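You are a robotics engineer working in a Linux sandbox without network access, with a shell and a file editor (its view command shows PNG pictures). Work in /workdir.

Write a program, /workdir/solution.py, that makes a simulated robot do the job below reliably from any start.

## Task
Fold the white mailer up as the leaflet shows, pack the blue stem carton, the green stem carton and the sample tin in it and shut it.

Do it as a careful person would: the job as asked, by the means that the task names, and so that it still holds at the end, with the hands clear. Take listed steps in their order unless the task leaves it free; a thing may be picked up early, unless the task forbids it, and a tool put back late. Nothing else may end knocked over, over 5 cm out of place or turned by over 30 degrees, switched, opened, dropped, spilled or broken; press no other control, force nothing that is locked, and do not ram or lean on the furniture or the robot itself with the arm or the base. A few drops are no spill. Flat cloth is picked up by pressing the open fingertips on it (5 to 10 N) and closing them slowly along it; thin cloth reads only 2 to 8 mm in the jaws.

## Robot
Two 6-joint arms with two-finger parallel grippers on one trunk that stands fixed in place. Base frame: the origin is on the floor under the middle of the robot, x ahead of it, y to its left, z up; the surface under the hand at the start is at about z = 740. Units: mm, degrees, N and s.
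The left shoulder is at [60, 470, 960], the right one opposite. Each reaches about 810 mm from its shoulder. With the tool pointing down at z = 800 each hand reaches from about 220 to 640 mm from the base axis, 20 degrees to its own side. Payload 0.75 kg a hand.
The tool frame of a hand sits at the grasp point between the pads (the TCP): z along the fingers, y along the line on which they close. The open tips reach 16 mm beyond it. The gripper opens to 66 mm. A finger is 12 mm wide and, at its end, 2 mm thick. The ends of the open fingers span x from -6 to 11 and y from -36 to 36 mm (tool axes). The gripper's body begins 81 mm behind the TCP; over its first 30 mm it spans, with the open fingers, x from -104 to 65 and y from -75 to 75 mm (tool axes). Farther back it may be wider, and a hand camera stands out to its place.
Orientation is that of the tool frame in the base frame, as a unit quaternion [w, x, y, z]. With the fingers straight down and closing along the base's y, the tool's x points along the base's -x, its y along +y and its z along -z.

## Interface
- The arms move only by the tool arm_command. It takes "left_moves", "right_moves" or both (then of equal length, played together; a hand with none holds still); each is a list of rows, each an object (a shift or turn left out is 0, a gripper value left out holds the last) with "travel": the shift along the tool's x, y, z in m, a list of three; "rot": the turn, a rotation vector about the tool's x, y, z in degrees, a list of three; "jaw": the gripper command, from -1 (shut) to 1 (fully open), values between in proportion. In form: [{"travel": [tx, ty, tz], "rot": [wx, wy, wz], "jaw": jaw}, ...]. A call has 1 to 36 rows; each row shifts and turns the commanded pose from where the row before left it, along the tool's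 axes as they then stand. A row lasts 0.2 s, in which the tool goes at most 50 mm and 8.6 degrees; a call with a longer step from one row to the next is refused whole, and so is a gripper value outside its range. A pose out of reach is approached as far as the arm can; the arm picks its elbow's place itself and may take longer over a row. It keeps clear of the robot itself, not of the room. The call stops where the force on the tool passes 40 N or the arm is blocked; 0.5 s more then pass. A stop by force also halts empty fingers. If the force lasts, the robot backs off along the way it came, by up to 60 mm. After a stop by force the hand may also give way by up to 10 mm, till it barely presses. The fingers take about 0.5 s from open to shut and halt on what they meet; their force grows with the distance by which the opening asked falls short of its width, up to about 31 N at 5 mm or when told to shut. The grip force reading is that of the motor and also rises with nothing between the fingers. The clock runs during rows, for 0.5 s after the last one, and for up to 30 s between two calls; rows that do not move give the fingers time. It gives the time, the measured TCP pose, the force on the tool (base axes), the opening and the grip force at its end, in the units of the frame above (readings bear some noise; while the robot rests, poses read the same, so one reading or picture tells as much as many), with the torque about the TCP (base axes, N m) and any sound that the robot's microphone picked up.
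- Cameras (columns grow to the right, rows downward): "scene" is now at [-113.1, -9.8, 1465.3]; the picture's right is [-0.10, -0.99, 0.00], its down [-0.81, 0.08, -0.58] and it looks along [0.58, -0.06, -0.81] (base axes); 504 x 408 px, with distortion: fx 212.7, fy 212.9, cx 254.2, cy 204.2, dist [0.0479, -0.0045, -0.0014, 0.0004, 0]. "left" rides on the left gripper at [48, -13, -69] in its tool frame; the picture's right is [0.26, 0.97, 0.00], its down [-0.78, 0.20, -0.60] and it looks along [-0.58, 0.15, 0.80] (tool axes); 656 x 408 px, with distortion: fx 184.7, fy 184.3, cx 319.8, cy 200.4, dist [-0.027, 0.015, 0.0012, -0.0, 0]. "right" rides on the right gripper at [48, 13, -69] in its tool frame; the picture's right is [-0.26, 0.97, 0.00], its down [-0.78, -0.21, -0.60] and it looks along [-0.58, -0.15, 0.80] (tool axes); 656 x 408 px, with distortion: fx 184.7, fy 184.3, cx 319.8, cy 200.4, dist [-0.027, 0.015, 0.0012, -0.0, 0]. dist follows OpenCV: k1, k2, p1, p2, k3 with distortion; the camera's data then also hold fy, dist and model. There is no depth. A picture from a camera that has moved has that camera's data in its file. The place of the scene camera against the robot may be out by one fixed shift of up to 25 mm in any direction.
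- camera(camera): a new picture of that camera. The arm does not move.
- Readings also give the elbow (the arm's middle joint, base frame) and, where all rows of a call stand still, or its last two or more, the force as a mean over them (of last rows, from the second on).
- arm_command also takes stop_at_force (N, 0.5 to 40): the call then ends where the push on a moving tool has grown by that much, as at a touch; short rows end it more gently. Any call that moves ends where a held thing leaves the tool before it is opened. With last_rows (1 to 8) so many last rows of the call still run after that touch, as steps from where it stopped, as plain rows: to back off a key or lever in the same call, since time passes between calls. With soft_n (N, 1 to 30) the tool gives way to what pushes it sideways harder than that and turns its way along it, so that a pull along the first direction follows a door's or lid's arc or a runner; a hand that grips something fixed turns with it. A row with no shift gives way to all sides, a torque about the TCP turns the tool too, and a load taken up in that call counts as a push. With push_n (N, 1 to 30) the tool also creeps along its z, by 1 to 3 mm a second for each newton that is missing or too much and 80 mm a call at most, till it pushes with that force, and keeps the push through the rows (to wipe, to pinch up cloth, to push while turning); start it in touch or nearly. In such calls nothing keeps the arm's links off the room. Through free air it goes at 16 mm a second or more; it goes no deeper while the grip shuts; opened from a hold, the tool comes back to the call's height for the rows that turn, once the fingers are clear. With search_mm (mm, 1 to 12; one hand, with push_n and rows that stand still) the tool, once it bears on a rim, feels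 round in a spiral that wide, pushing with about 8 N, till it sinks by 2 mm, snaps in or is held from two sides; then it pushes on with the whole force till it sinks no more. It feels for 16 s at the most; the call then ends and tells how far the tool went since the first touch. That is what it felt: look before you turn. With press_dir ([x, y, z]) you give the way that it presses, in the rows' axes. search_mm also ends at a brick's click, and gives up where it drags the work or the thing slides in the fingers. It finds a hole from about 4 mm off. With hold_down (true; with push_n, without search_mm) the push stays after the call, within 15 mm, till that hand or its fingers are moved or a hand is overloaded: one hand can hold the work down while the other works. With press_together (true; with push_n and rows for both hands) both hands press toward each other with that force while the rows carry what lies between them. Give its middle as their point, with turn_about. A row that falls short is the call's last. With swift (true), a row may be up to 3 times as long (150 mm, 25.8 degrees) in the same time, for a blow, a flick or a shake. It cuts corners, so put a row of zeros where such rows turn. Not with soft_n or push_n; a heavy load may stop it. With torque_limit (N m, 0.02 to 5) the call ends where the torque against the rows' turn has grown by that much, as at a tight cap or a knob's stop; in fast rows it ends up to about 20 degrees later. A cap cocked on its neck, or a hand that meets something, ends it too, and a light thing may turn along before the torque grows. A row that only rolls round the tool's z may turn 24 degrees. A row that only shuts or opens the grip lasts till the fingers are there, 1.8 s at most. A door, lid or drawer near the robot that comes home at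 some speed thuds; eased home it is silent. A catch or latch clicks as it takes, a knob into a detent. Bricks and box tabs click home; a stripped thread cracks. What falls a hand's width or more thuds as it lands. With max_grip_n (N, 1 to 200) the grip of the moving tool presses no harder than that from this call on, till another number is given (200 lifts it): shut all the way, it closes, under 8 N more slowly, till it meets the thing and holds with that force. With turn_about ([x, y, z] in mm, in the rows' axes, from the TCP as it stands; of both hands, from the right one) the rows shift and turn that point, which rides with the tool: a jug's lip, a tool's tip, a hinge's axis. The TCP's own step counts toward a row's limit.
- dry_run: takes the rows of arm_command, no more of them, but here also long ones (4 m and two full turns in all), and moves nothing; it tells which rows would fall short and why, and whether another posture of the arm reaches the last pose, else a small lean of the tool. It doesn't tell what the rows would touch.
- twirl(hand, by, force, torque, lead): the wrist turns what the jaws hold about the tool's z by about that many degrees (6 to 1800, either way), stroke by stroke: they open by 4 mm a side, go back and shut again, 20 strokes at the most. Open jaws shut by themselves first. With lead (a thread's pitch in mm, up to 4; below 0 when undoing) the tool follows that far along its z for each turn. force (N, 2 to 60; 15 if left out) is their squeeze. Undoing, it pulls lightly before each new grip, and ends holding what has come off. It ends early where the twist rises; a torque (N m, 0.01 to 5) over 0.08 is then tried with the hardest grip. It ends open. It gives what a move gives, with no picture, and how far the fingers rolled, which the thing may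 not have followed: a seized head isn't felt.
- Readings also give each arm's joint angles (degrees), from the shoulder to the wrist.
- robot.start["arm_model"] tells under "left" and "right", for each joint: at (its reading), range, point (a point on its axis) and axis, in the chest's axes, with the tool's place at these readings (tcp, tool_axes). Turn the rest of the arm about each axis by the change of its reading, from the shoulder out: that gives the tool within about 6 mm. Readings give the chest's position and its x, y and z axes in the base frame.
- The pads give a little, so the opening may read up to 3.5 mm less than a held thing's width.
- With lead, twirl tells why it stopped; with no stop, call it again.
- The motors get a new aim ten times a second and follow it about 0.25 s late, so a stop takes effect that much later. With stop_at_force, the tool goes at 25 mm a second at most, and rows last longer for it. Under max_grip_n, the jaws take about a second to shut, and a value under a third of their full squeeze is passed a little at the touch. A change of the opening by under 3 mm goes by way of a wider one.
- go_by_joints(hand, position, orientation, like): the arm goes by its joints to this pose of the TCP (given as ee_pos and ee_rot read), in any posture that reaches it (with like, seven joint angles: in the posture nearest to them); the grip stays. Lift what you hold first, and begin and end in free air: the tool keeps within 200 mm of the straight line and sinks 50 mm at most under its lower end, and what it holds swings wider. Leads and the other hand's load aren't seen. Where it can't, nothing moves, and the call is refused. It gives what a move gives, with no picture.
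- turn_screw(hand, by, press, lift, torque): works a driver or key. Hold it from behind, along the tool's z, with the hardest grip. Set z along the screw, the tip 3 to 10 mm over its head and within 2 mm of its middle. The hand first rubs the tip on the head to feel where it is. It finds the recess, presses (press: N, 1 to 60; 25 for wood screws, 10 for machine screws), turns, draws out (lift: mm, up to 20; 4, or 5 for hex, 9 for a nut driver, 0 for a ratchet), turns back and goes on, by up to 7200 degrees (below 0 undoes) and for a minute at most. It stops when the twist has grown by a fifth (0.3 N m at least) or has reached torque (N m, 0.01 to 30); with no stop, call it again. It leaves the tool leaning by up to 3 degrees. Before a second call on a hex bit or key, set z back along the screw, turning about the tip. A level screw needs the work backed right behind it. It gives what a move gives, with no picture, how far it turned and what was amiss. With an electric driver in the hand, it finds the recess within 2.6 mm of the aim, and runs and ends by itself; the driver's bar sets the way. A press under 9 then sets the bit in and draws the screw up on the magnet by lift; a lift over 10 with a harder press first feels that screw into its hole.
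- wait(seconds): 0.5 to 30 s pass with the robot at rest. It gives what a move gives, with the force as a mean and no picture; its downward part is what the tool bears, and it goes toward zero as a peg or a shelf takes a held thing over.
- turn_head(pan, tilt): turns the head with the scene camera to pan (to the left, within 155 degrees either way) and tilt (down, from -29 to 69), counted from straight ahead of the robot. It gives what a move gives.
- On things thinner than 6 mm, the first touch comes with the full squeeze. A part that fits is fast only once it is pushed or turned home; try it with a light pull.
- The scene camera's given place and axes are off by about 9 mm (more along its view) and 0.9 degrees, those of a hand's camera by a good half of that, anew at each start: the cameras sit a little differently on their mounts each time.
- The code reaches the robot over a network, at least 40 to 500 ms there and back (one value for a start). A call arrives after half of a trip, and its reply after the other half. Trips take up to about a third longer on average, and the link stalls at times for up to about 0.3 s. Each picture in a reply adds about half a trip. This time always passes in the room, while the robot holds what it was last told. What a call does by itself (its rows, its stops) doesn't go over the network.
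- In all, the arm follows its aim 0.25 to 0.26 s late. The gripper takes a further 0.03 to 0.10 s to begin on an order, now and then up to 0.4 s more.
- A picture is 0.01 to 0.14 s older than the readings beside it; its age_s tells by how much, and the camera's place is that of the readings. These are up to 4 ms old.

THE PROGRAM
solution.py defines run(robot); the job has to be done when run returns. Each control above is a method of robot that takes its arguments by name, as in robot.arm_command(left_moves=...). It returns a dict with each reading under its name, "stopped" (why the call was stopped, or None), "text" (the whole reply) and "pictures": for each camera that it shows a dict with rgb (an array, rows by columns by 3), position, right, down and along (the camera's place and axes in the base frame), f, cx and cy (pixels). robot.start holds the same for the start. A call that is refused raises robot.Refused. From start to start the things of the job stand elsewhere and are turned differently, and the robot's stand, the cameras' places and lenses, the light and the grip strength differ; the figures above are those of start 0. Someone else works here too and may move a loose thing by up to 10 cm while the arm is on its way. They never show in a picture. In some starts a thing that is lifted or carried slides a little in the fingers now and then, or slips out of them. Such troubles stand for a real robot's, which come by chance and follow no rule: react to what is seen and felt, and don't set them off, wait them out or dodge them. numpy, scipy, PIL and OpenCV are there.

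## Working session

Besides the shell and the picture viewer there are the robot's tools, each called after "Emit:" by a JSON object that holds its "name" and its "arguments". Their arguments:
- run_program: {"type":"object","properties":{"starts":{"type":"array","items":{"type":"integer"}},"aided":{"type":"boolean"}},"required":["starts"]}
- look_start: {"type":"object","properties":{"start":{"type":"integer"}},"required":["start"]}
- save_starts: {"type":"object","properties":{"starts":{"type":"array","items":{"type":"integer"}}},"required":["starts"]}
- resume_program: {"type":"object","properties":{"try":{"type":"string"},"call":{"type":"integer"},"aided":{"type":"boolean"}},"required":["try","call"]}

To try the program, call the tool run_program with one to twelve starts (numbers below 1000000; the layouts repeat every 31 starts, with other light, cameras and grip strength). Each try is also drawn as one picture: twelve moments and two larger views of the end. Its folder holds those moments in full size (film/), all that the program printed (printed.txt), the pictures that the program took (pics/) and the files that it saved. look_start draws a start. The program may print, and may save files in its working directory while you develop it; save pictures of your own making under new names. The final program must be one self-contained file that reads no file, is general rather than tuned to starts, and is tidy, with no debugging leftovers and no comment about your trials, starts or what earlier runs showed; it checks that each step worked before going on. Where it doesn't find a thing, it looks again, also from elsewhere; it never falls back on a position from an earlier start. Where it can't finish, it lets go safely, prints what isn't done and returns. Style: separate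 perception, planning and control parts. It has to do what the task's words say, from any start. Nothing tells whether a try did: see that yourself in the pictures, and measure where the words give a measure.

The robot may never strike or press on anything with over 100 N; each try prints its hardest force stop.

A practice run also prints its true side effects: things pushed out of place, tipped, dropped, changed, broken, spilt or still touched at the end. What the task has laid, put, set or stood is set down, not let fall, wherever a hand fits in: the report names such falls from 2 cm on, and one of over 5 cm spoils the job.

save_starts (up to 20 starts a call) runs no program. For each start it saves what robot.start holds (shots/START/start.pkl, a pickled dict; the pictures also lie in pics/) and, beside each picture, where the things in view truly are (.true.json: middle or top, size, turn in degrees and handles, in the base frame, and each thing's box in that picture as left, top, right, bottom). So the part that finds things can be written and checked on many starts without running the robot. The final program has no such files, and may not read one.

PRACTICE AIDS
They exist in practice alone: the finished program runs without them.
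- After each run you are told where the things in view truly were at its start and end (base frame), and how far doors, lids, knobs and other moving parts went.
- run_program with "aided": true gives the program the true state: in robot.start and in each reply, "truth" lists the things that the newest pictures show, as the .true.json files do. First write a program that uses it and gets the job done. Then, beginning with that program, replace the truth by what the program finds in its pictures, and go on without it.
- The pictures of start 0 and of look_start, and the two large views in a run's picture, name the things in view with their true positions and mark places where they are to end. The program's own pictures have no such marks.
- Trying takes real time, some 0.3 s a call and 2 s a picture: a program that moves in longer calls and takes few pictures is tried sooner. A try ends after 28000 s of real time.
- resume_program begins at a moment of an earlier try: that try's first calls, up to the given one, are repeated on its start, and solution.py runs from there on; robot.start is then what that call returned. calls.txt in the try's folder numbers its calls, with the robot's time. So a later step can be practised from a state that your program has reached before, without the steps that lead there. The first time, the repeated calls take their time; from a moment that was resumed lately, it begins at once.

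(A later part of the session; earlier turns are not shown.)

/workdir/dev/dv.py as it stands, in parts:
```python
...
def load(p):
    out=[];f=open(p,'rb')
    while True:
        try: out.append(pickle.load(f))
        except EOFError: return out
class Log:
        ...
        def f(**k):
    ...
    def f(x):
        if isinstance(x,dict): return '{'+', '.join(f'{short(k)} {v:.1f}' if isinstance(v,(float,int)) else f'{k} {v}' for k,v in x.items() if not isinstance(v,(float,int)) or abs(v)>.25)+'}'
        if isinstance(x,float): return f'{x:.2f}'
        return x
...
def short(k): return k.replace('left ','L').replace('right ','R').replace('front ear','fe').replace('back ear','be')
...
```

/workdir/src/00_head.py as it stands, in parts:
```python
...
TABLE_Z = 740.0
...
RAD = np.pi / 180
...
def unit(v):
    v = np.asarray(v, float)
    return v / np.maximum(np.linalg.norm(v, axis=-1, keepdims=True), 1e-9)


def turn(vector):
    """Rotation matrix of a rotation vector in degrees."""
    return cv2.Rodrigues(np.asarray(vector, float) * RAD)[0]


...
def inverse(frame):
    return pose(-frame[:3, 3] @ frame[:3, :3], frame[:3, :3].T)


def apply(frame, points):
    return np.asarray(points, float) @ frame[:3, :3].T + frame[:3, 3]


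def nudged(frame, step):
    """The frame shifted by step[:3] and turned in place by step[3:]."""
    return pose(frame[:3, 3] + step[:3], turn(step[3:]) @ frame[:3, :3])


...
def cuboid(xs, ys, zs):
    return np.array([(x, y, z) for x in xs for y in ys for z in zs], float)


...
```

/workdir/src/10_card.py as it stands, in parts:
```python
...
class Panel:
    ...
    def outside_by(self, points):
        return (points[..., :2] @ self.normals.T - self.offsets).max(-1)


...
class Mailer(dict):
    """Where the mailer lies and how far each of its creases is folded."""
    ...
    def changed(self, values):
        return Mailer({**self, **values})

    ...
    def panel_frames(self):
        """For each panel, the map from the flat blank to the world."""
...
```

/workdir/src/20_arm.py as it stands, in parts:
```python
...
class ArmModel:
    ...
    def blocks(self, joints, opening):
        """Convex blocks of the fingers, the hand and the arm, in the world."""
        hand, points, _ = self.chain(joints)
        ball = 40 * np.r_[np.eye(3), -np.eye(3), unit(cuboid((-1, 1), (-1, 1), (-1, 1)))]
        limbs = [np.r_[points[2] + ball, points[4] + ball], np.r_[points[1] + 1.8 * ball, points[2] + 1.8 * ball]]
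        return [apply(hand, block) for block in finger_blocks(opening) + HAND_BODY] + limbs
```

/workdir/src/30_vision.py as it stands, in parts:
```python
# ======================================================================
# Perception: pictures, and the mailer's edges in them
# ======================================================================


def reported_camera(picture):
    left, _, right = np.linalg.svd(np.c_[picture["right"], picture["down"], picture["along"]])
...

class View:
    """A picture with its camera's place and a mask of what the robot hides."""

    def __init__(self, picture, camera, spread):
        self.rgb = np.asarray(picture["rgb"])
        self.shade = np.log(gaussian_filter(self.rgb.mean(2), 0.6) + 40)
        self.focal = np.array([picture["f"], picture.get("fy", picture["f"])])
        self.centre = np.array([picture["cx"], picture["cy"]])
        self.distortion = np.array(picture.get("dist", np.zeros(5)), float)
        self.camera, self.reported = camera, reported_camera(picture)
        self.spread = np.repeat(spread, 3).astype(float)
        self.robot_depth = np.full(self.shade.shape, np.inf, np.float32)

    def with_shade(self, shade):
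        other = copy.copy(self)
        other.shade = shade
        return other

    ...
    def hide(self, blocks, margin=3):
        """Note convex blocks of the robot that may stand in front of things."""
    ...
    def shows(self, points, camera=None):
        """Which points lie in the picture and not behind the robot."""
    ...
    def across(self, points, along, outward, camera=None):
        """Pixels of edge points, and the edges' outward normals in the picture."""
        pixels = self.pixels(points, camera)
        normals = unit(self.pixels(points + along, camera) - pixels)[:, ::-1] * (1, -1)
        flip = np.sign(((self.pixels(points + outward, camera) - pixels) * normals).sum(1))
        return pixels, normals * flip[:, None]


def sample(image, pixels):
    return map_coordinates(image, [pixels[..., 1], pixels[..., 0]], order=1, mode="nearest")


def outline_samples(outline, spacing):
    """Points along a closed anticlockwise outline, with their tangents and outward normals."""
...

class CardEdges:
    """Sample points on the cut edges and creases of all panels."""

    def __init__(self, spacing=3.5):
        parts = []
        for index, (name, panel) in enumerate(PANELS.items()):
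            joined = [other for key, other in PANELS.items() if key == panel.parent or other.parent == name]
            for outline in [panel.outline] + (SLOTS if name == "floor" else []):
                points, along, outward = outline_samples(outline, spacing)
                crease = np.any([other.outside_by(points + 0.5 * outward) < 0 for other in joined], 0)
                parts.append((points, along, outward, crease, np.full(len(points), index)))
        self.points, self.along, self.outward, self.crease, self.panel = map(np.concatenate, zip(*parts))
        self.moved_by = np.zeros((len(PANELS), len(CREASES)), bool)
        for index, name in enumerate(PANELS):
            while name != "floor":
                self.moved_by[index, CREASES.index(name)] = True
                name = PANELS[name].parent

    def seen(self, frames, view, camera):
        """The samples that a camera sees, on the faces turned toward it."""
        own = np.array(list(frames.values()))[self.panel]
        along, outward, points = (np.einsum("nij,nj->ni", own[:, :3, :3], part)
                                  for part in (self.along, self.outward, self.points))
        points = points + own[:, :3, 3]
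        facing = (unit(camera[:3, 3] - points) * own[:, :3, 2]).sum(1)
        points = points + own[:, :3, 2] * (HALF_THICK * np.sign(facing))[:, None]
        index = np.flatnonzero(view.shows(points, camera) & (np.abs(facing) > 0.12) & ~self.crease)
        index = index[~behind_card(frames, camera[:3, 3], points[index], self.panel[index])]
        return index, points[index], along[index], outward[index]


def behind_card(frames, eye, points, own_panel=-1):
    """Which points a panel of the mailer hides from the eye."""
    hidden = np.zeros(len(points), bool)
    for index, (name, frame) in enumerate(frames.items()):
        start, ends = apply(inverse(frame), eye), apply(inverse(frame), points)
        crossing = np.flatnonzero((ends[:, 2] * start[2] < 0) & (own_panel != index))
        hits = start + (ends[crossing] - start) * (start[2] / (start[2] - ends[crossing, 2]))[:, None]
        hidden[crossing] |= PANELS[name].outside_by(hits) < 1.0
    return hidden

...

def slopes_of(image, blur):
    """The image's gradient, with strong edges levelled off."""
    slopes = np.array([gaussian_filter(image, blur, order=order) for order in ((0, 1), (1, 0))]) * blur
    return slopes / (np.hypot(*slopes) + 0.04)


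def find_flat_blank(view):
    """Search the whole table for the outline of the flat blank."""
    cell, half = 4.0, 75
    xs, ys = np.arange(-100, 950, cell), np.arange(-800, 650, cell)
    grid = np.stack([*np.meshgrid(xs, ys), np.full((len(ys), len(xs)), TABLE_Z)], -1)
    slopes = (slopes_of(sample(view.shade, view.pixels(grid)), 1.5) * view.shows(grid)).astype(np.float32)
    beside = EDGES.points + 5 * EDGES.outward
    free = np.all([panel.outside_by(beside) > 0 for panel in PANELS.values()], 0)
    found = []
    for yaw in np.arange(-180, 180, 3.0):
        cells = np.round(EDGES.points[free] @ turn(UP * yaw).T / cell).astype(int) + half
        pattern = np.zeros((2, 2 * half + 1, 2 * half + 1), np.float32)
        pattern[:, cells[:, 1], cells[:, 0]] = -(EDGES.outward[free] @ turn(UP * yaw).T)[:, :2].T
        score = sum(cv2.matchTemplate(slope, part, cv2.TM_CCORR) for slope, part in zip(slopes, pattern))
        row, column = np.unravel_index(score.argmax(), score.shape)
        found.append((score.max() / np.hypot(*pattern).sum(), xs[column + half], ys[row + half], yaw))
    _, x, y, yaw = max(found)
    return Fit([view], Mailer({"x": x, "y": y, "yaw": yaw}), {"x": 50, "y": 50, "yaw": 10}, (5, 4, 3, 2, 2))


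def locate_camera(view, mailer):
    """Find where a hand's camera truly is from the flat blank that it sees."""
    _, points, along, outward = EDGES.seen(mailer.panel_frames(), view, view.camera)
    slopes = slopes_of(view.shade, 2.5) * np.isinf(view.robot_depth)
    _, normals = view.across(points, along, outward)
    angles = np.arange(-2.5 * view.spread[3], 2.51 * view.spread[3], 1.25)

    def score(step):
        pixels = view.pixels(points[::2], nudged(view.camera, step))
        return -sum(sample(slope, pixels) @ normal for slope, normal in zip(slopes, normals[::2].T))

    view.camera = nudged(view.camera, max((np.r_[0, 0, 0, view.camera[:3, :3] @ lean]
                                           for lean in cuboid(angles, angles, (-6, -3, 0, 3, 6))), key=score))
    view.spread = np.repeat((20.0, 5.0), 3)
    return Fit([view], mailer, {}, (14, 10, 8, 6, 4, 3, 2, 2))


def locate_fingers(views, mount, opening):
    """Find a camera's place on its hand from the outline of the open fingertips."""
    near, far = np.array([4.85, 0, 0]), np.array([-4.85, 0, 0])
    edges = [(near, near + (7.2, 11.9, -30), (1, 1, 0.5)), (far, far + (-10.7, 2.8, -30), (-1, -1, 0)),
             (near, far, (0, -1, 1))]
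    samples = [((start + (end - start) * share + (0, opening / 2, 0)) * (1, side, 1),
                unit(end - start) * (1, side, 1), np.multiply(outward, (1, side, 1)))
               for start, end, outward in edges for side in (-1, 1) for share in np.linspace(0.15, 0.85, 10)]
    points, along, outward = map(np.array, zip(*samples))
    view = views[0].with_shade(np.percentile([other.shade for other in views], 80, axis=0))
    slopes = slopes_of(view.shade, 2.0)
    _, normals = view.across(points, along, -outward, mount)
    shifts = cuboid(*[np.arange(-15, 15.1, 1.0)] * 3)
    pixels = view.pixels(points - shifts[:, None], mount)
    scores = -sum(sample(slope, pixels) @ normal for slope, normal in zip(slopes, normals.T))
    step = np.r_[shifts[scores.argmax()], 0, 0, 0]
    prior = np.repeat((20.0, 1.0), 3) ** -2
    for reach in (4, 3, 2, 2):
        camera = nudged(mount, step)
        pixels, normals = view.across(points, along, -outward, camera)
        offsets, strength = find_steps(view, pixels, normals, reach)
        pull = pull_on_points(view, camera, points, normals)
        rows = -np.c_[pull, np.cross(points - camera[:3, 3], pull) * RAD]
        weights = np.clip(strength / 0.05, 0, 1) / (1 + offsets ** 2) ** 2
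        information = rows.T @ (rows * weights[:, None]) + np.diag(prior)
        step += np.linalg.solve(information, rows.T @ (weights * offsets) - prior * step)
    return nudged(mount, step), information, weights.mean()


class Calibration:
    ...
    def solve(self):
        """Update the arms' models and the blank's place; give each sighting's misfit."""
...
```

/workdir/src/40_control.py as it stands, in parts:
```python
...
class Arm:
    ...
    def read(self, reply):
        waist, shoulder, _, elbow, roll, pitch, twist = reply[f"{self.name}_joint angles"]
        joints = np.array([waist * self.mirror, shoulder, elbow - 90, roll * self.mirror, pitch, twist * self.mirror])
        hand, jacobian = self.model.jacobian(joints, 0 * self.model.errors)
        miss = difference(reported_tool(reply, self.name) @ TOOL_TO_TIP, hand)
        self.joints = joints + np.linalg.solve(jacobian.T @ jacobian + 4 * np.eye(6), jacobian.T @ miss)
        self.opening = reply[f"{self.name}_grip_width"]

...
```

View /workdir/pics/m.png

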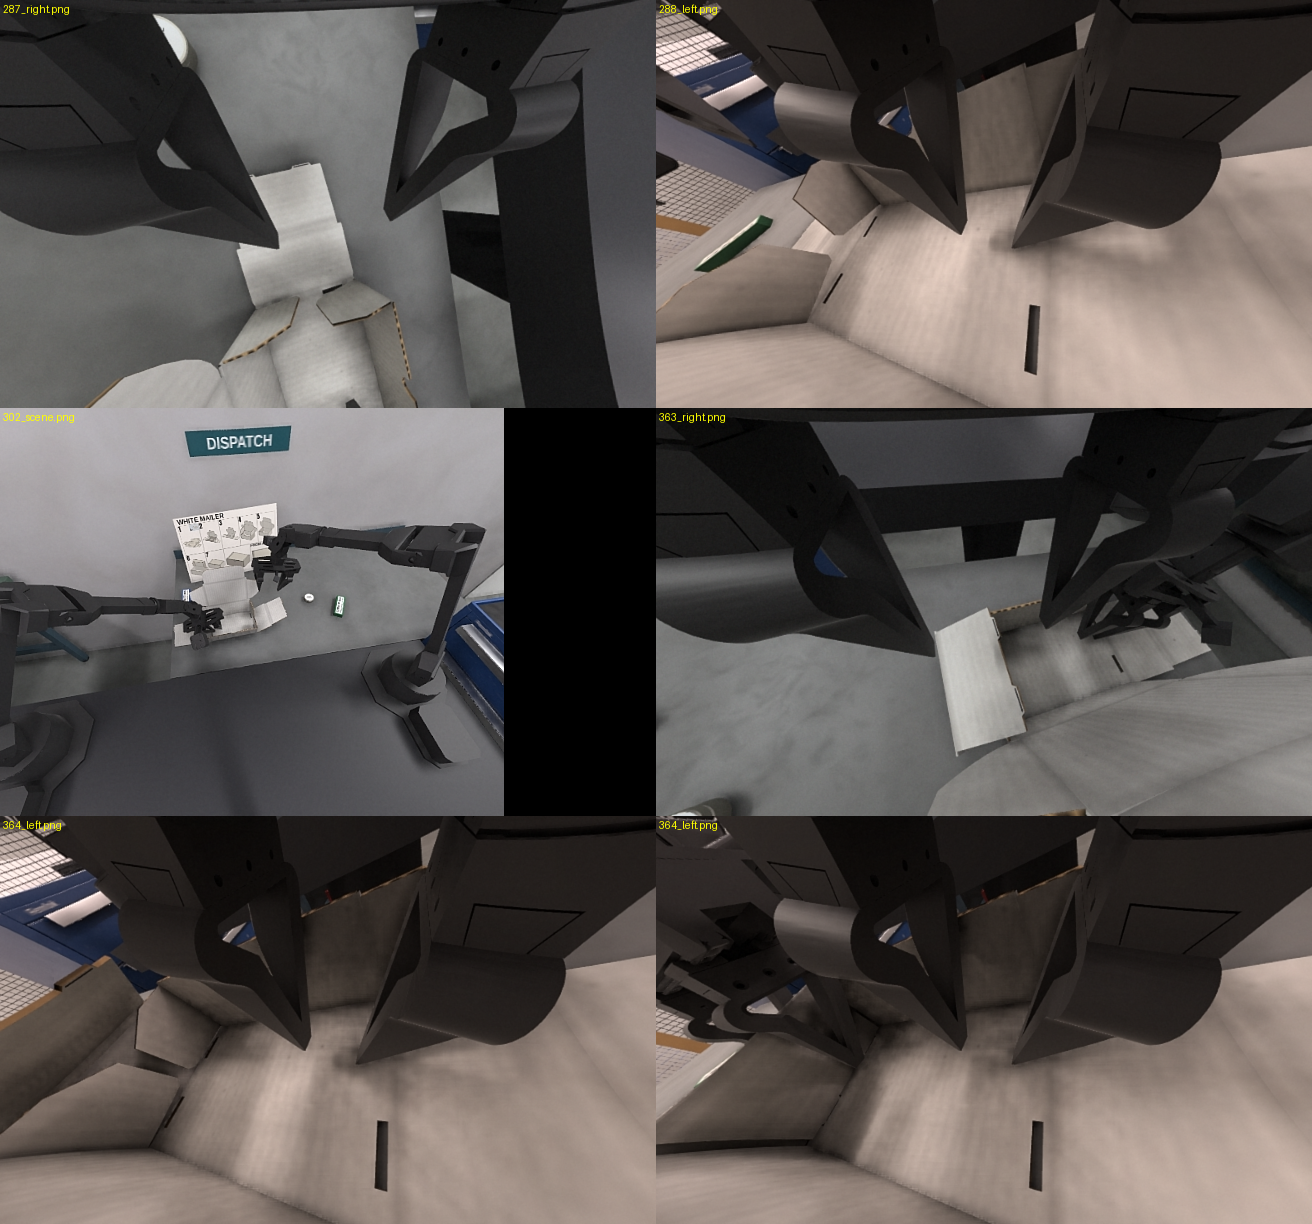

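```bash
cd /workdir; cp src/30_vision.py /tmp/30_old.py; python3 - <<'E'
s=open('src/30_vision.py').read()
a=s.index('class CardEdges'); b=s.index('def slopes_of')
new='''class CardEdges:
    """Sample points on the cut edges and creases of all panels."""

    def __init__(self):
        parts, names = [], list(PANELS)
        for index, (name, panel) in enumerate(PANELS.items()):
            for outline in [panel.outline] + ([slot[::-1] for slot in SLOTS] if name == "floor" else []):
                points, along, outward = outline_samples(outline, EDGE_SPACING)
                neighbour = np.full(len(points), -1)
                for key, other in PANELS.items():
                    if key == panel.parent or other.parent == name:
                        neighbour[other.outside_by(points + 0.5 * outward) < 0] = names.index(key)
                parts.append((points, along, outward, neighbour, np.full(len(points), index)))
        self.points, self.along, self.outward, self.neighbour, self.panel = map(np.concatenate, zip(*parts))
        self.moved_by = np.zeros((len(PANELS), len(CREASES)), bool)
        for index, name in enumerate(PANELS):
            while name != "floor":
                self.moved_by[index, CREASES.index(name)] = True
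                name = PANELS[name].parent

    def panels_moved_by(self, creases):
        return self.moved_by[:, [CREASES.index(name) for name in creases]].any(1)


EDGES = CardEdges()
ALL_PANELS = np.ones(len(PANELS), bool)


def card_on_rays(frames, panels, eye, points, own_panels=()):
    """Which points have one of the given panels in front of them, and which have one behind them."""
    before, behind = np.zeros((2, len(points)), bool)
    for index, (name, frame) in enumerate(frames.items()):
        if panels[index]:
            start, ends = apply(inverse(frame), eye), apply(inverse(frame), points)
            share = start[2] / (start[2] - ends[:, 2] + 1e-9)
            hit = PANELS[name].outside_by(start + (ends - start) * share[:, None]) < np.where(share < 1, 1.0, -1.0)
            hit &= (share > 0) & np.all([own != index for own in own_panels], 0)
            before |= hit & (share < 1)
            behind |= hit & (share >= 1)
    return before, behind


class Contours:
    """The edge samples of some panels that a camera should see.

    A cut edge shows as a dark brown band, so the picture grows darker from
    the panel's face onto the band, and from any card behind onto it too.
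    """

    def __init__(self, frames, view, camera, panels=ALL_PANELS):
        eye, stack = camera[:3, 3], np.array(list(frames.values()))
        own = stack[EDGES.panel]
        along, outward, middle = (np.einsum("nij,nj->ni", own[:, :3, :3], part)
                                  for part in (EDGES.along, EDGES.outward, EDGES.points))
        middle = middle + own[:, :3, 3]
        sight = unit(eye - middle)
        face = own[:, :3, 2] * np.sign(dot(sight, own[:, :3, 2]))[:, None]
        cut = EDGES.neighbour < 0
        corner = ~cut & (dot(sight, own[:, :3, 2]) < 0) & (dot(sight, stack[EDGES.neighbour, :3, 2]) > 0)
        band = cut * dot(sight, outward) * 2 * HALF_THICK * view.focal[0] / np.linalg.norm(eye - middle, axis=1)
        near = np.flatnonzero(panels[EDGES.panel] & ((cut | corner) & (dot(sight, face) > 0.12) | (band > 1.5)))
        index = np.r_[near, np.flatnonzero(panels[EDGES.panel] & (band > 1.5) & (middle[:, 2] > TABLE_Z + 8))]
        side = np.where(np.arange(len(index)) < len(near), 1, -1)[:, None]
        bulge = np.where(corner[:, None], unit(face + outward - sight * dot(sight, face + outward)[:, None]), face)
        points = middle[index] + side * HALF_THICK * bulge[index]
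        outward = side * (outward - face * (band > 0)[:, None])[index]
        hidden, on_card = card_on_rays(frames, panels, eye, points, (EDGES.panel[index], EDGES.neighbour[index]))
        from_face = (side[:, 0] > 0) & (dot(sight, face) > 0.12)[index]
        darker = np.where(from_face, (band[index] > 0.7) | ~on_card & (face[index, 2] > 0.8), on_card)
        keep = ~hidden & view.shows(points, camera)
        self.view, self.camera = view, camera
        self.panel, self.points, self.darker = EDGES.panel[index[keep]], points[keep], darker[keep]
        self.pixels, self.normals = view.across(self.points, along[index[keep]], outward[keep], camera)
        lengths = np.linalg.norm(view.pixels(self.points + along[index[keep]] * EDGE_SPACING, camera) - self.pixels, axis=1)
        self.weights = np.clip(lengths / 3, 0, 1) * np.where(darker | ~on_card, 1, 0.4)[keep]
        self.bands = middle[index[keep & (side[:, 0] < 0)]]

    def support(self, blur, motions=np.eye(4)[None]):
        """How well the picture bears the contours out, after each of some rigid motions."""
        def moved(points):
            return self.view.pixels(points @ motions[:, :3, :3].transpose(0, 2, 1) + motions[:, None, :3, 3], self.camera)

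        slopes = np.stack([sample(slope, moved(self.points)) for slope in self.view.slopes(blur)], -1)
        drop, skew = -dot(slopes, self.normals), np.abs(dot(slopes, self.normals[:, ::-1] * (1, -1)))
        evidence = np.where(self.darker, np.maximum(drop, -0.1) - 0.3 * skew, np.abs(drop) - skew) - 0.2
        return evidence @ self.weights + (sample(self.view.brownness(blur), moved(self.bands)) - 0.25).sum(1)


def find_steps(view, pixels, normals, reach, darker=True):
    """Along each normal, the offset and strength of the best step in brightness."""
    pitch = 0.25 if reach < 5 else 0.5
    offsets = np.arange(-reach - 1, reach + 1.01, pitch)
    profiles = np.exp(sample(view.shade, pixels[:, None] + normals[:, None] * offsets[:, None]))
    slopes = -gaussian_filter1d(profiles, 0.5 / pitch, axis=1, order=1, mode="nearest") / pitch
    slopes = np.where(np.reshape(darker, (-1, 1)), slopes, np.abs(slopes)) / profiles.max(1, keepdims=True)
    peaks = np.zeros_like(slopes)
    peaks[:, 1:-1] = slopes[:, 1:-1] * (slopes[:, 1:-1] >= np.maximum(slopes[:, :-2], slopes[:, 2:]))
    best = (np.sqrt(peaks.clip(0, 0.12)) * np.exp(-0.4 * (offsets / reach) ** 2)).argmax(1)
    return offsets[best], peaks[np.arange(len(best)), best]


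def pull_on_points(view, camera, points, normals):
    """How far each pixel moves along its normal when its point moves along x, y and z."""
    pixels = view.pixels(points, camera)
    return np.stack([dot(view.pixels(points + 0.1 * axis, camera) - pixels, normals) * 10 for axis in np.eye(3)], 1)


class Fit:
    """The mailer's model, and the cameras' places, drawn onto the edges in some views."""

    def __init__(self, views, guess, spread, reaches=(10, 7, 5, 3, 2, 2), panels=ALL_PANELS):
        self.views, self.mailer, self.panels = views, Mailer(guess), panels
        self.camera_steps = np.zeros((len(views), 6))
        self.guess = np.array([guess[name] for name in FREEDOMS])
        spreads = [[spread.get(name, 1e-3) for name in FREEDOMS]] + [view.spread for view in views]
        self.prior = np.concatenate(spreads) ** -2.0
        for reach in reaches:
            self.improve(reach)

    @property
    def cameras(self):
        return [nudged(view.camera, step) for view, step in zip(self.views, self.camera_steps)]

    def improve(self, reach):
        count = len(FREEDOMS)
        values = np.array([self.mailer[name] for name in FREEDOMS])
        self.information = np.diag(self.prior)
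        gradient = -self.prior * np.r_[values - self.guess, self.camera_steps.ravel()]
        frames = self.mailer.panel_frames()
        pivots = np.array([apply(frames[name], PANELS[name].pivot) for name in CREASES])
        axes = np.array([frames[name][:3, :3] @ PANELS[name].axis for name in CREASES])
        self.expected, self.found = np.zeros((2, len(PANELS)))
        for number, (view, camera) in enumerate(zip(self.views, self.cameras)):
            seen = Contours(frames, view, camera, self.panels)
            if len(seen.points) == 0:
                continue
            offsets, strength = find_steps(view, seen.pixels, seen.normals, reach, seen.darker)
            pull = pull_on_points(view, camera, seen.points, seen.normals)
            rows = np.zeros((len(pull), len(self.prior)))
            rows[:, :6] = np.c_[pull, np.cross(seen.points - frames["floor"][:3, 3], pull)]
            swing = np.einsum("nkj,nj->nk", np.cross(axes, seen.points[:, None] - pivots), pull)
            rows[:, 6:count] = swing * EDGES.moved_by[seen.panel]
            rows[:, 3:count] *= RAD
            first = count + 6 * number
            rows[:, first:first + 6] = -np.c_[pull, np.cross(seen.points - camera[:3, 3], pull) * RAD]
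            scale = max(0.5, reach / 3)
            weights = seen.weights * np.clip(strength / 0.05, 0, 1) / (1 + (offsets / scale) ** 2) ** 2 / (2 * scale) ** 2
            self.information += rows.T @ (rows * weights[:, None])
            gradient += rows.T @ (weights * offsets)
            self.expected += np.bincount(seen.panel, seen.weights, len(PANELS))
            self.found += np.bincount(seen.panel, seen.weights * (strength > 0.02) * (np.abs(offsets) < 1.3), len(PANELS))
        step = np.linalg.solve(self.information, gradient)
        self.mailer = Mailer(zip(FREEDOMS, values + step[:count]))
        self.camera_steps += step[count:].reshape(-1, 6)

    @property
    def agreement(self):
        """The share of the edges in view that lie where the model has them."""
        return self.found.sum() / max(self.expected.sum(), 1)

    def confirms(self, name):
        """Whether a panel's edges were seen where the model has them."""
        index = list(PANELS).index(name)
        return self.found[index] > max(5, 0.55 * self.expected[index])


def refit_mailer(views, guess, ranges, stray=8.0):
    """Find the mailer again after it may have strayed; some creases may stand anywhere in a range."""
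    def spreads(mailer):
        creases = {name: 3.0 if abs(mailer[name]) > 3 or name in ranges else 1.0 for name in CREASES}
        return {**creases, "x": 3.0, "y": 3.0, "yaw": 1.5}

    unknown = [name for name in CREASES if name in ranges]
    known = ~EDGES.panels_moved_by(unknown)
    steps = cuboid(*[np.linspace(-1, 1, 9)] * 3) * (stray, stray, stray * 0.6)
    places = [guess.changed({"x": guess["x"] + x, "y": guess["y"] + y, "yaw": guess["yaw"] + yaw}) for x, y, yaw in steps]
    motions = np.array([place.frame for place in places]) @ inverse(guess.frame)
    support = sum(Contours(guess.panel_frames(), view, view.camera, known).support(2.0, motions) for view in views)
    fit = Fit(views, places[np.argmax(support)], spreads(guess), (5, 3, 2), known)
    mailer = fit.mailer
    while unknown:
        name = unknown.pop(0)
        known = ~EDGES.panels_moved_by(unknown)
        angles = np.arange(*ranges[name], 1.5)
        states = [mailer.changed({name: angle}) for angle in angles]
        support = [sum(Contours(frames, view, camera, known).support(1.3)[0] for view, camera in zip(views, fit.cameras))
                   for frames in map(Mailer.panel_frames, states)]
        mailer = states[np.argmax(support - np.abs(angles - guess[name]) / 20)]
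    return Fit(views, mailer, spreads(mailer), (4, 3, 2, 2))


'''
s=s[:a]+new+s[b:]
a=s.index('def slopes_of'); b=s.index('def find_flat_blank'); so=s[a:b]; s=s[:a]+s[b:]
s=s.replace('class View:',so+'class View:')
s=s.replace('''    def with_shade(self, shade):''','''    def slopes(self, blur):
        if ("slopes", blur) not in self.filtered:
            self.filtered["slopes", blur] = slopes_of(self.shade, blur)
        return self.filtered["slopes", blur]

    def brownness(self, blur):
        """From 0 to 1: how much browner than its surroundings each pixel is."""
        if ("brown", blur) not in self.filtered:
            red, _, blue = np.moveaxis(self.rgb + 15.0, 2, 0)
            tint = gaussian_filter(np.log(red / blue), 0.8 * blur)
            around = cv2.medianBlur(np.clip(tint * 200 + 100, 0, 255).astype(np.uint8), 31) / 200 - 0.5
            self.filtered["brown", blur] = np.clip((tint - around - 0.02) / 0.2, 0, 1)
        return self.filtered["brown", blur]

    def with_shade(self, shade):''')
s=s.replace("        other.shade = shade\n","        other.shade, other.filtered = shade, {}\n")
s=s.replace("np.inf, np.float32)\n","np.inf, np.float32)\n        self.filtered = {}\n",1)
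s=s.replace('''    _, points, along, outward = EDGES.seen(mailer.panel_frames(), view, view.camera)
    slopes = slopes_of(view.shade, 2.5) * np.isinf(view.robot_depth)
    _, normals = view.across(points, along, outward)
''','''    seen = Contours(mailer.panel_frames(), view, view.camera)
    points, normals = seen.points, seen.normals
    slopes = view.slopes(2.5) * np.isinf(view.robot_depth)
''').replace("slopes = slopes_of(view.shade, 2.0)","slopes = view.slopes(2.0)")
s=s.replace("# ======================================================================\n\n\ndef reported_camera","# ======================================================================\n\nEDGE_SPACING = 3.5\n\n\ndef reported_camera")
open('src/30_vision.py','w').write(s)
h=open('src/00_head.py').read()
h=h.replace('def turn(vector):','def dot(a, b):\n    return (a * b).sum(-1)\n\n\ndef turn(vector):')
open('src/00_head.py','w').write(h)
E
cat > dev/looks.py <<'E'
"""collect logged looks: python3 dev/looks.py run... -> dev/looks/<run>.pkl"""
import sys; sys.path.insert(0,'/workdir/dev')
from dv import *
def looks(run):
    out=[];cur=None;pic=None;T={}
    L=load(glob.glob(f'/workdir/runs/{run}*/log.pkl')[0])
    for n,k,r in L:
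        if n=='camera': pic=r['pictures'][k['camera']]
        elif n=='note' and k['name']=='view':
            if cur is None: cur=dict(n=k['n'],views=[],fresh={},mailer=k['mailer']); out.append(cur)
            cur['views'].append((pic,k)); cur['fresh'].update(k['fresh']); cur['truth']=k['truth']
        elif n=='note' and k['name']=='look':
            if cur: cur.update(k)
            cur=None
        elif n!='note' and not any(x[0]=='note' and x[1]['name']=='look' for x in L[:0]): cur=cur if NEW(L) else None
    return out
_c={}
def NEW(L):
    if id(L) not in _c: _c[id(L)]=any(x[0]=='note' and x[1]['name']=='look' for x in L)
    return _c[id(L)]
def mk(pic,k):
    v=View(pic,k['camera'],k['spread'][::3])
    for h,(m,j,o) in k['arms'].items():
        b=m.blocks(j,o); v.hide(b[:4] if h==k['cam'] else b)
    v.name=k['cam']; return v
def draw(fit,out='/workdir/pics/m.png',s=2,maxw=1300):
    ims=[]
    for v,c in zip(fit.views,fit.cameras):
        C=Contours(fit.mailer.panel_frames(),v,c)
        if len(C.points)<3: continue
        lo=np.maximum(C.pixels.min(0)-25,0).astype(int); hi=(C.pixels.max(0)+25).astype(int)
        im=v.rgb[lo[1]:hi[1],lo[0]:hi[0]]; z=min(420/im.shape[0],650/im.shape[1]); im=cv2.resize((255*(im/255)**.7).astype(np.uint8),None,fx=z,fy=z,interpolation=cv2.INTER_CUBIC)
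        for p,d in zip((C.pixels-lo+.5)*z-.5,C.darker): cv2.circle(im,tuple(p.round().astype(int).tolist()),1,(255,0,0) if d else (0,200,255),-1)
        if v.name!='scene': im=im[::-1,::-1]
        ims.append(np.pad(im,((0,421-im.shape[0]),(0,4),(0,0))))
    im=np.concatenate(ims,1)
    if out: cv2.imwrite(out,im[:,:,::-1])
    return im
E
cat > dev/t10.py <<'E'
from looks import *
rng=np.random.default_rng(0)
for run in sys.argv[1:]:
  for L in looks(run):
    t=L['truth']; 
    if 'x' not in t or len(L['views'])==1 and L['views'][0][1]['cam']!='right': continue
    V=[mk(*v) for v in L['views']]
    M=Mailer({k:v for k,v in t.items() if k in FREEDOMS}); M['y']+=3
    names=[k for k in CREASES if abs(M[k])>5 and k in L['fresh']]; stale=[k for k in CREASES if abs(M[k])>5 and k not in L['fresh']]
    G=M.changed({'x':M['x']+rng.uniform(-5,5),'y':M['y']+rng.uniform(-5,5),'yaw':M['yaw']+rng.uniform(-3,3),**{k:M[k]+rng.uniform(-15,15) for k in names}})
    t0=time.time(); f=refit_mailer(V,G,{k:(G[k]-40,G[k]+40) for k in names+stale})
    print(run,L['n'],''.join(v.name[0] for v in V),f'{time.time()-t0:.1f}s {f.agreement:.2f}',np.round([f.mailer[k]-M[k] for k in('x','y','yaw')],1),' '.join(f"{short(k)}({M[k]:.0f}){f.mailer[k]-M[k]:+.1f}{'' if f.confirms(k) else '?'}" for k in names))
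E
cd dev; python3 t10.py 035 039 046 047
```

```text
035 98 r 0.2s 0.88 [-0.2  0.4  1.1] 
035 106 r 0.1s 0.88 [-0.6  0.8  0.1] 
035 109 r 0.1s 0.90 [-0.6  0.7  0.1] 
035 117 r 0.3s 0.90 [-0.4  1.   0.1] Rbe(12)-0.2
035 133 r 0.4s 0.45 [ 0.1 -4.3  0.6] back(86)+14.6? Rbe(30)+7.5?
035 136 rs 0.9s 0.78 [-0.4 -3.7  0.6] back(42)+3.7? Rbe(16)+4.5
035 148 r 0.5s 0.87 [-0.4  0.3  0.5] back(41)-0.0? Rbe(16)+0.1
035 156 r 0.6s 0.89 [-0.2  0.4  0.5] back(41)+0.2? Rfe(7)-1.4 Rbe(16)+0.1
035 173 r 0.6s 0.58 [ 1.7  6.2 -2.1] front(94)+1.9 back(41)+13.3? Rfe(33)-15.7? Rbe(16)-18.6
035 176 rs 1.4s 0.83 [-1.  -3.1  0.8] front(53)+0.2 back(41)+2.7? Rfe(17)+2.2 Rbe(16)+5.8
039 246 r 0.6s 0.67 [-0.2 -1.7  0.8] Lbe(-5)-7.3?
039 265 r 0.7s 0.49 [-0.4  3.8  0.9] front(83)-44.4 back(83)+0.7? Lbe(-5)-2.6? Rbe(125)-5.5?
039 269 r 0.8s 0.79 [-0.8  0.3  1. ] front(83)-0.1 back(82)-0.1? Lbe(-5)-5.5? Rbe(72)-0.1
039 281 r 0.8s 0.41 [0.8 4.9 1.3] front(75)-2.2? back(82)+4.4? Lbe(-5)+13.3? Rfe(126)-8.3? Rbe(72)-10.9?
039 285 r 0.8s 0.92 [-1.   1.1  1. ] front(75)+0.1 back(82)-0.3? Lbe(-5)-0.7? Rfe(72)-1.4
039 289 r 0.9s 0.79 [-0.8  1.   1. ] front(75)-0.5? back(82)+1.7? Lbe(-5)-1.5 Rbe(72)-1.4
039 302 rs 1.7s 0.58 [0.8 4.  0.9] front(74)-0.5 back(75)-0.4 Lbe(-5)+11.2?
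039 317 rl 1.6s 0.54 [-2.4 -3.8  0.4] front(74)-1.1 back(75)-0.0? Lbe(-5)+0.7 Rfe(72)+6.9? Rbe(72)+6.1? Router(33)+32.9?
039 322 rl 1.5s 0.62 [-0.1 -4.   0.9] front(74)-6.0 back(75)+5.4? Lbe(-5)-13.3? Rfe(77)+8.8? Rbe(72)+4.0? Router(33)-5.7
039 333 rls 2.2s 0.70 [-1.5 -3.6  0.6] front(74)+1.1 back(75)+0.2? Lbe(-5)+0.3 Rfe(72)+4.8 Rbe(72)+5.2?
046 214 r 0.8s 0.70 [-0.9 -2.5  0.5] Lfe(-15)+2.4? Lbe(-36)-6.7? Rfe(-14)+7.7?
046 231 rl 1.7s 0.69 [-1.3  2.7  0.9] front(88)+0.1 back(80)-0.8? Lfe(-15)+0.7? Lbe(-36)+9.8? Rbe(83)-2.8
046 244 rl 1.7s 0.66 [-1.7  2.5  0.7] front(72)+0.6 back(80)-0.0? Lfe(-15)-3.4? Lbe(-36)+2.1? Rfe(92)-2.7
046 248 r 0.9s 0.67 [-0.6  0.3  0.5] front(72)+17.3? back(80)+1.3? Lfe(-15)+10.2? Lbe(-36)-26.1
046 257 rs 2.2s 0.67 [ 1.4 -1.1  1.5] front(72)-1.7 back(80)+0.9? Lfe(-15)+10.5 Lbe(-36)-33.9? Rfe(92)+4.1?
046 267 rl 1.8s 0.74 [-0.9 -3.5  0.8] front(72)+2.0 back(80)+0.4? Lfe(-15)-7.3? Rfe(92)+5.9
047 282 r 0.9s 0.76 [-0.9  2.8  0.4] front(89)+0.2 back(91)+0.3? Lfe(-15)+0.8? Lbe(-36)-4.3
047 291 rls 2.6s 0.72 [ 0.5 -3.6  0.3] front(89)-0.4 back(88)+0.3? Lfe(-15)+1.4 Lbe(-36)+32.6
047 313 rls 3.5s 0.53 [-0.4  4.6  0.4] front(89)+0.0 back(87)-0.2? Lfe(-15)-12.4? Rfe(89)-4.1 Router(52)-16.0? Rtop(57)-2.8? Rinner(37)+33.7?
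```

```bash
cd /workdir/dev; cat > t11.py <<'E'
from looks import *
ims=[]
for a in sys.argv[1:]:
    run,n=a.split('/'); L=[l for l in looks(run) if l['n']==int(n)][0]; t=L['truth']
    M=Mailer({k:v for k,v in t.items() if k in FREEDOMS}); M['y']+=3.5; M['x']-=.6; M['yaw']+=.6
    f=Fit([mk(*v) for v in L['views']][:2],M,{'x':1,'y':1,'yaw':.5},(2,2)); ims.append(draw(f,None)); print(f.agreement,[round(f.mailer[k]-M[k],1) for k in('x','y','yaw')],{short(n):f'{a:.0f}/{b:.0f}' for n,a,b in zip(PANELS,f.found,f.expected) if b>3})
W=max(i.shape[1] for i in ims); cv2.imwrite('/workdir/pics/m.png',np.concatenate([np.pad(i,((0,0),(0,W-i.shape[1]),(0,0))) for i in ims])[:,:,::-1])
E
python3 t11.py 035/136 046/267
```

```text
0.8399658648341091 [np.float64(0.3), np.float64(-0.2), np.float64(-0.1)] {'floor': '3/29', 'front': '17/17', 'back': '4/5', 'lid': '4/7', 'tuck': '34/41', 'Lfe': '6/6', 'Lbe': '20/22', 'Lwing': '35/35', 'Louter': '7/7', 'Linner': '13/13', 'Rfe': '12/12', 'Rbe': '45/57', 'Rwing': '56/62', 'Router': '14/15', 'Rtop': '3/3', 'Rinner': '35/35'}
0.797558712369063 [np.float64(-0.2), np.float64(0.3), np.float64(0.3)] {'floor': '3/65', 'front': '20/28', 'back': '1/4', 'lid': '5/8', 'tuck': '56/64', 'Lbe': '9/10', 'Lwing': '23/23', 'Louter': '5/5', 'Linner': '8/8', 'Rfe': '47/51', 'Rbe': '47/48', 'Rwing': '51/54', 'Router': '17/18', 'Rinner': '107/115'}
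```

View /workdir/pics/m.png

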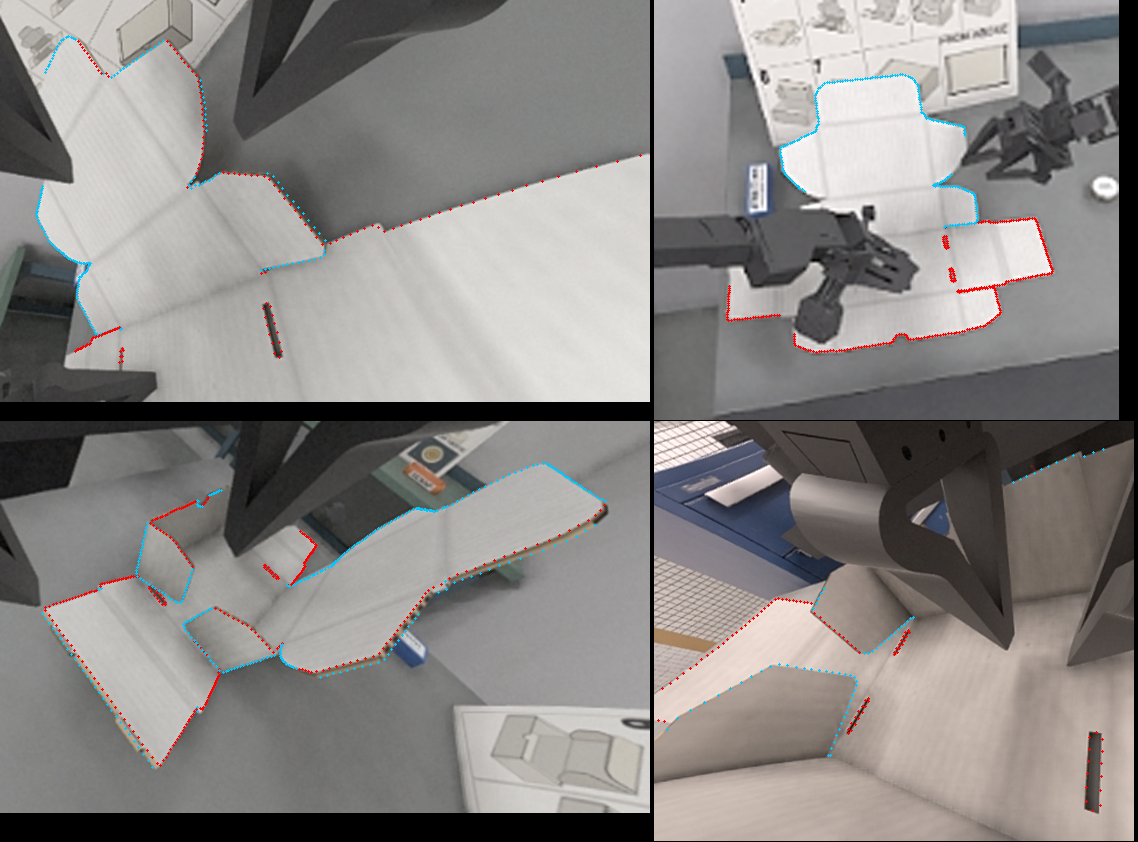

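```bash
cd /workdir; python3 - <<'E'
s=open('src/30_vision.py').read()
s=s.replace('([slot[::-1] for slot in SLOTS] if name == "floor" else [])','(SLOTS if name == "floor" else [])')
s=s.replace('''        """Whether a panel's edges were seen where the model has them."""
        index = list(PANELS).index(name)
        return self.found[index] > max(5, 0.55 * self.expected[index])''','''        """Whether the edges that a crease moves were seen where the model has them."""
        moved = EDGES.panels_moved_by([name])
        return self.found[moved].sum() > max(8, 0.6 * self.expected[moved].sum())''')
open('src/30_vision.py','w').write(s)
E
cd dev; python3 t10.py 035 039 046 047
```

```text
035 98 r 0.1s 0.97 [-0.2  0.3  1.1] 
035 106 r 0.1s 0.97 [-0.6  0.8  0.1] 
035 109 r 0.1s 0.98 [-0.5  0.7  0.1] 
035 117 r 0.3s 0.99 [-0.4  0.9  0.1] Rbe(12)-0.2
035 133 r 0.4s 0.80 [-0.   0.4  0.4] back(86)+0.4 Rbe(30)-0.2
035 136 rs 0.8s 0.91 [-0.3  0.4  0.5] back(42)-0.4 Rbe(16)-0.4
035 148 r 0.5s 0.96 [-0.4  0.2  0.5] back(41)+0.0 Rbe(16)+0.2
035 156 r 0.6s 0.99 [-0.2  0.4  0.5] back(41)+0.2 Rfe(7)-1.4 Rbe(16)+0.2
035 173 r 0.7s 0.63 [-1.8  0.1 -0.2] front(94)+3.1 back(41)+13.2? Rfe(33)+1.9? Rbe(16)-24.1?
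035 176 rs 1.3s 0.93 [-1.   0.   0.7] front(53)-0.3 back(41)-0.0 Rfe(17)+0.2 Rbe(16)-0.0
039 246 r 0.6s 0.92 [-0.2  0.4  0.7] Lbe(-5)-7.3?
039 265 r 0.7s 0.85 [-0.8 -0.4  0.8] front(83)+0.5 back(83)-0.7 Lbe(-5)-1.1? Rbe(125)-0.1
039 269 r 0.8s 0.90 [-0.7  0.2  0.9] front(83)-0.1 back(82)-0.1 Lbe(-5)-5.5? Rbe(72)-0.2
039 281 r 0.8s 0.61 [-1.   0.5  0.8] front(75)+0.6? back(82)-1.8? Lbe(-5)+13.3? Rfe(126)-1.5? Rbe(72)+0.5?
039 285 r 0.9s 0.91 [-1.   1.1  1. ] front(75)+0.1 back(82)-0.3 Lbe(-5)-0.7? Rfe(72)-1.4
039 289 r 0.9s 0.87 [-0.7  1.1  1. ] front(75)-0.5 back(82)+1.2 Lbe(-5)-1.1 Rbe(72)-1.1
039 302 rs 1.9s 0.89 [0.4 0.1 0.7] front(74)-0.1 back(75)+0.2 Lbe(-5)+11.2?
039 317 rl 1.9s 0.90 [-1.2  0.8  0.7] front(74)+0.2 back(75)-0.3 Lbe(-5)-0.2 Rfe(72)-0.5 Rbe(72)-0.3 Router(33)+3.1
039 322 rl 1.8s 0.86 [-0.9  0.7  0.7] front(74)-4.6 back(75)+2.1 Lbe(-5)-16.3 Rfe(77)+1.2? Rbe(72)-3.0? Router(33)+0.1
039 333 rls 2.7s 0.91 [-1.3  0.6  0.6] front(74)+0.5 back(75)-0.3 Lbe(-5)-0.3 Rfe(72)-0.8 Rbe(72)+0.2
046 214 r 1.0s 0.91 [-0.9  0.7  0.4] Lfe(-15)+2.4? Lbe(-36)-6.7? Rfe(-14)-0.5
046 231 rl 1.8s 0.89 [-0.8  0.6  0.7] front(88)+0.1 back(80)-0.1 Lfe(-15)-3.8? Lbe(-36)+11.3? Rbe(83)-0.4
046 244 rl 1.9s 0.95 [-1.2  0.4  0.5] front(72)+0.1 back(80)-0.6 Lfe(-15)-3.4? Lbe(-36)+2.1? Rfe(92)-0.4
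046 248 r 0.9s 0.78 [-0.5  0.4  0.4] front(72)+17.2? back(80)+0.3 Lfe(-15)+10.2? Lbe(-36)-39.7
046 257 rs 2.4s 0.85 [-0.   1.2  1. ] front(72)+0.3 back(80)+0.0 Lfe(-15)+9.3? Lbe(-36)-6.9? Rfe(92)-0.5
046 267 rl 2.1s 0.90 [-0.9  0.7  1. ] front(72)+1.3 back(80)-0.1 Lfe(-15)+0.2? Rfe(92)-1.8
047 282 r 1.1s 0.91 [-0.2  1.   0.3] front(89)+0.0 back(91)-0.0 Lfe(-15)+0.8? Lbe(-36)-37.4
047 291 rls 3.1s 0.90 [-0.1  0.7  0.3] front(89)-0.0 back(88)-0.2 Lfe(-15)+1.3 Lbe(-36)-24.8
047 313 rls 4.0s 0.61 [-0.1 -0.   0.3] front(89)-0.4? back(87)+0.2 Lfe(-15)-8.1? Rfe(89)+1.5 Router(52)-14.9? Rtop(57)-2.7? Rinner(37)+33.7?
```

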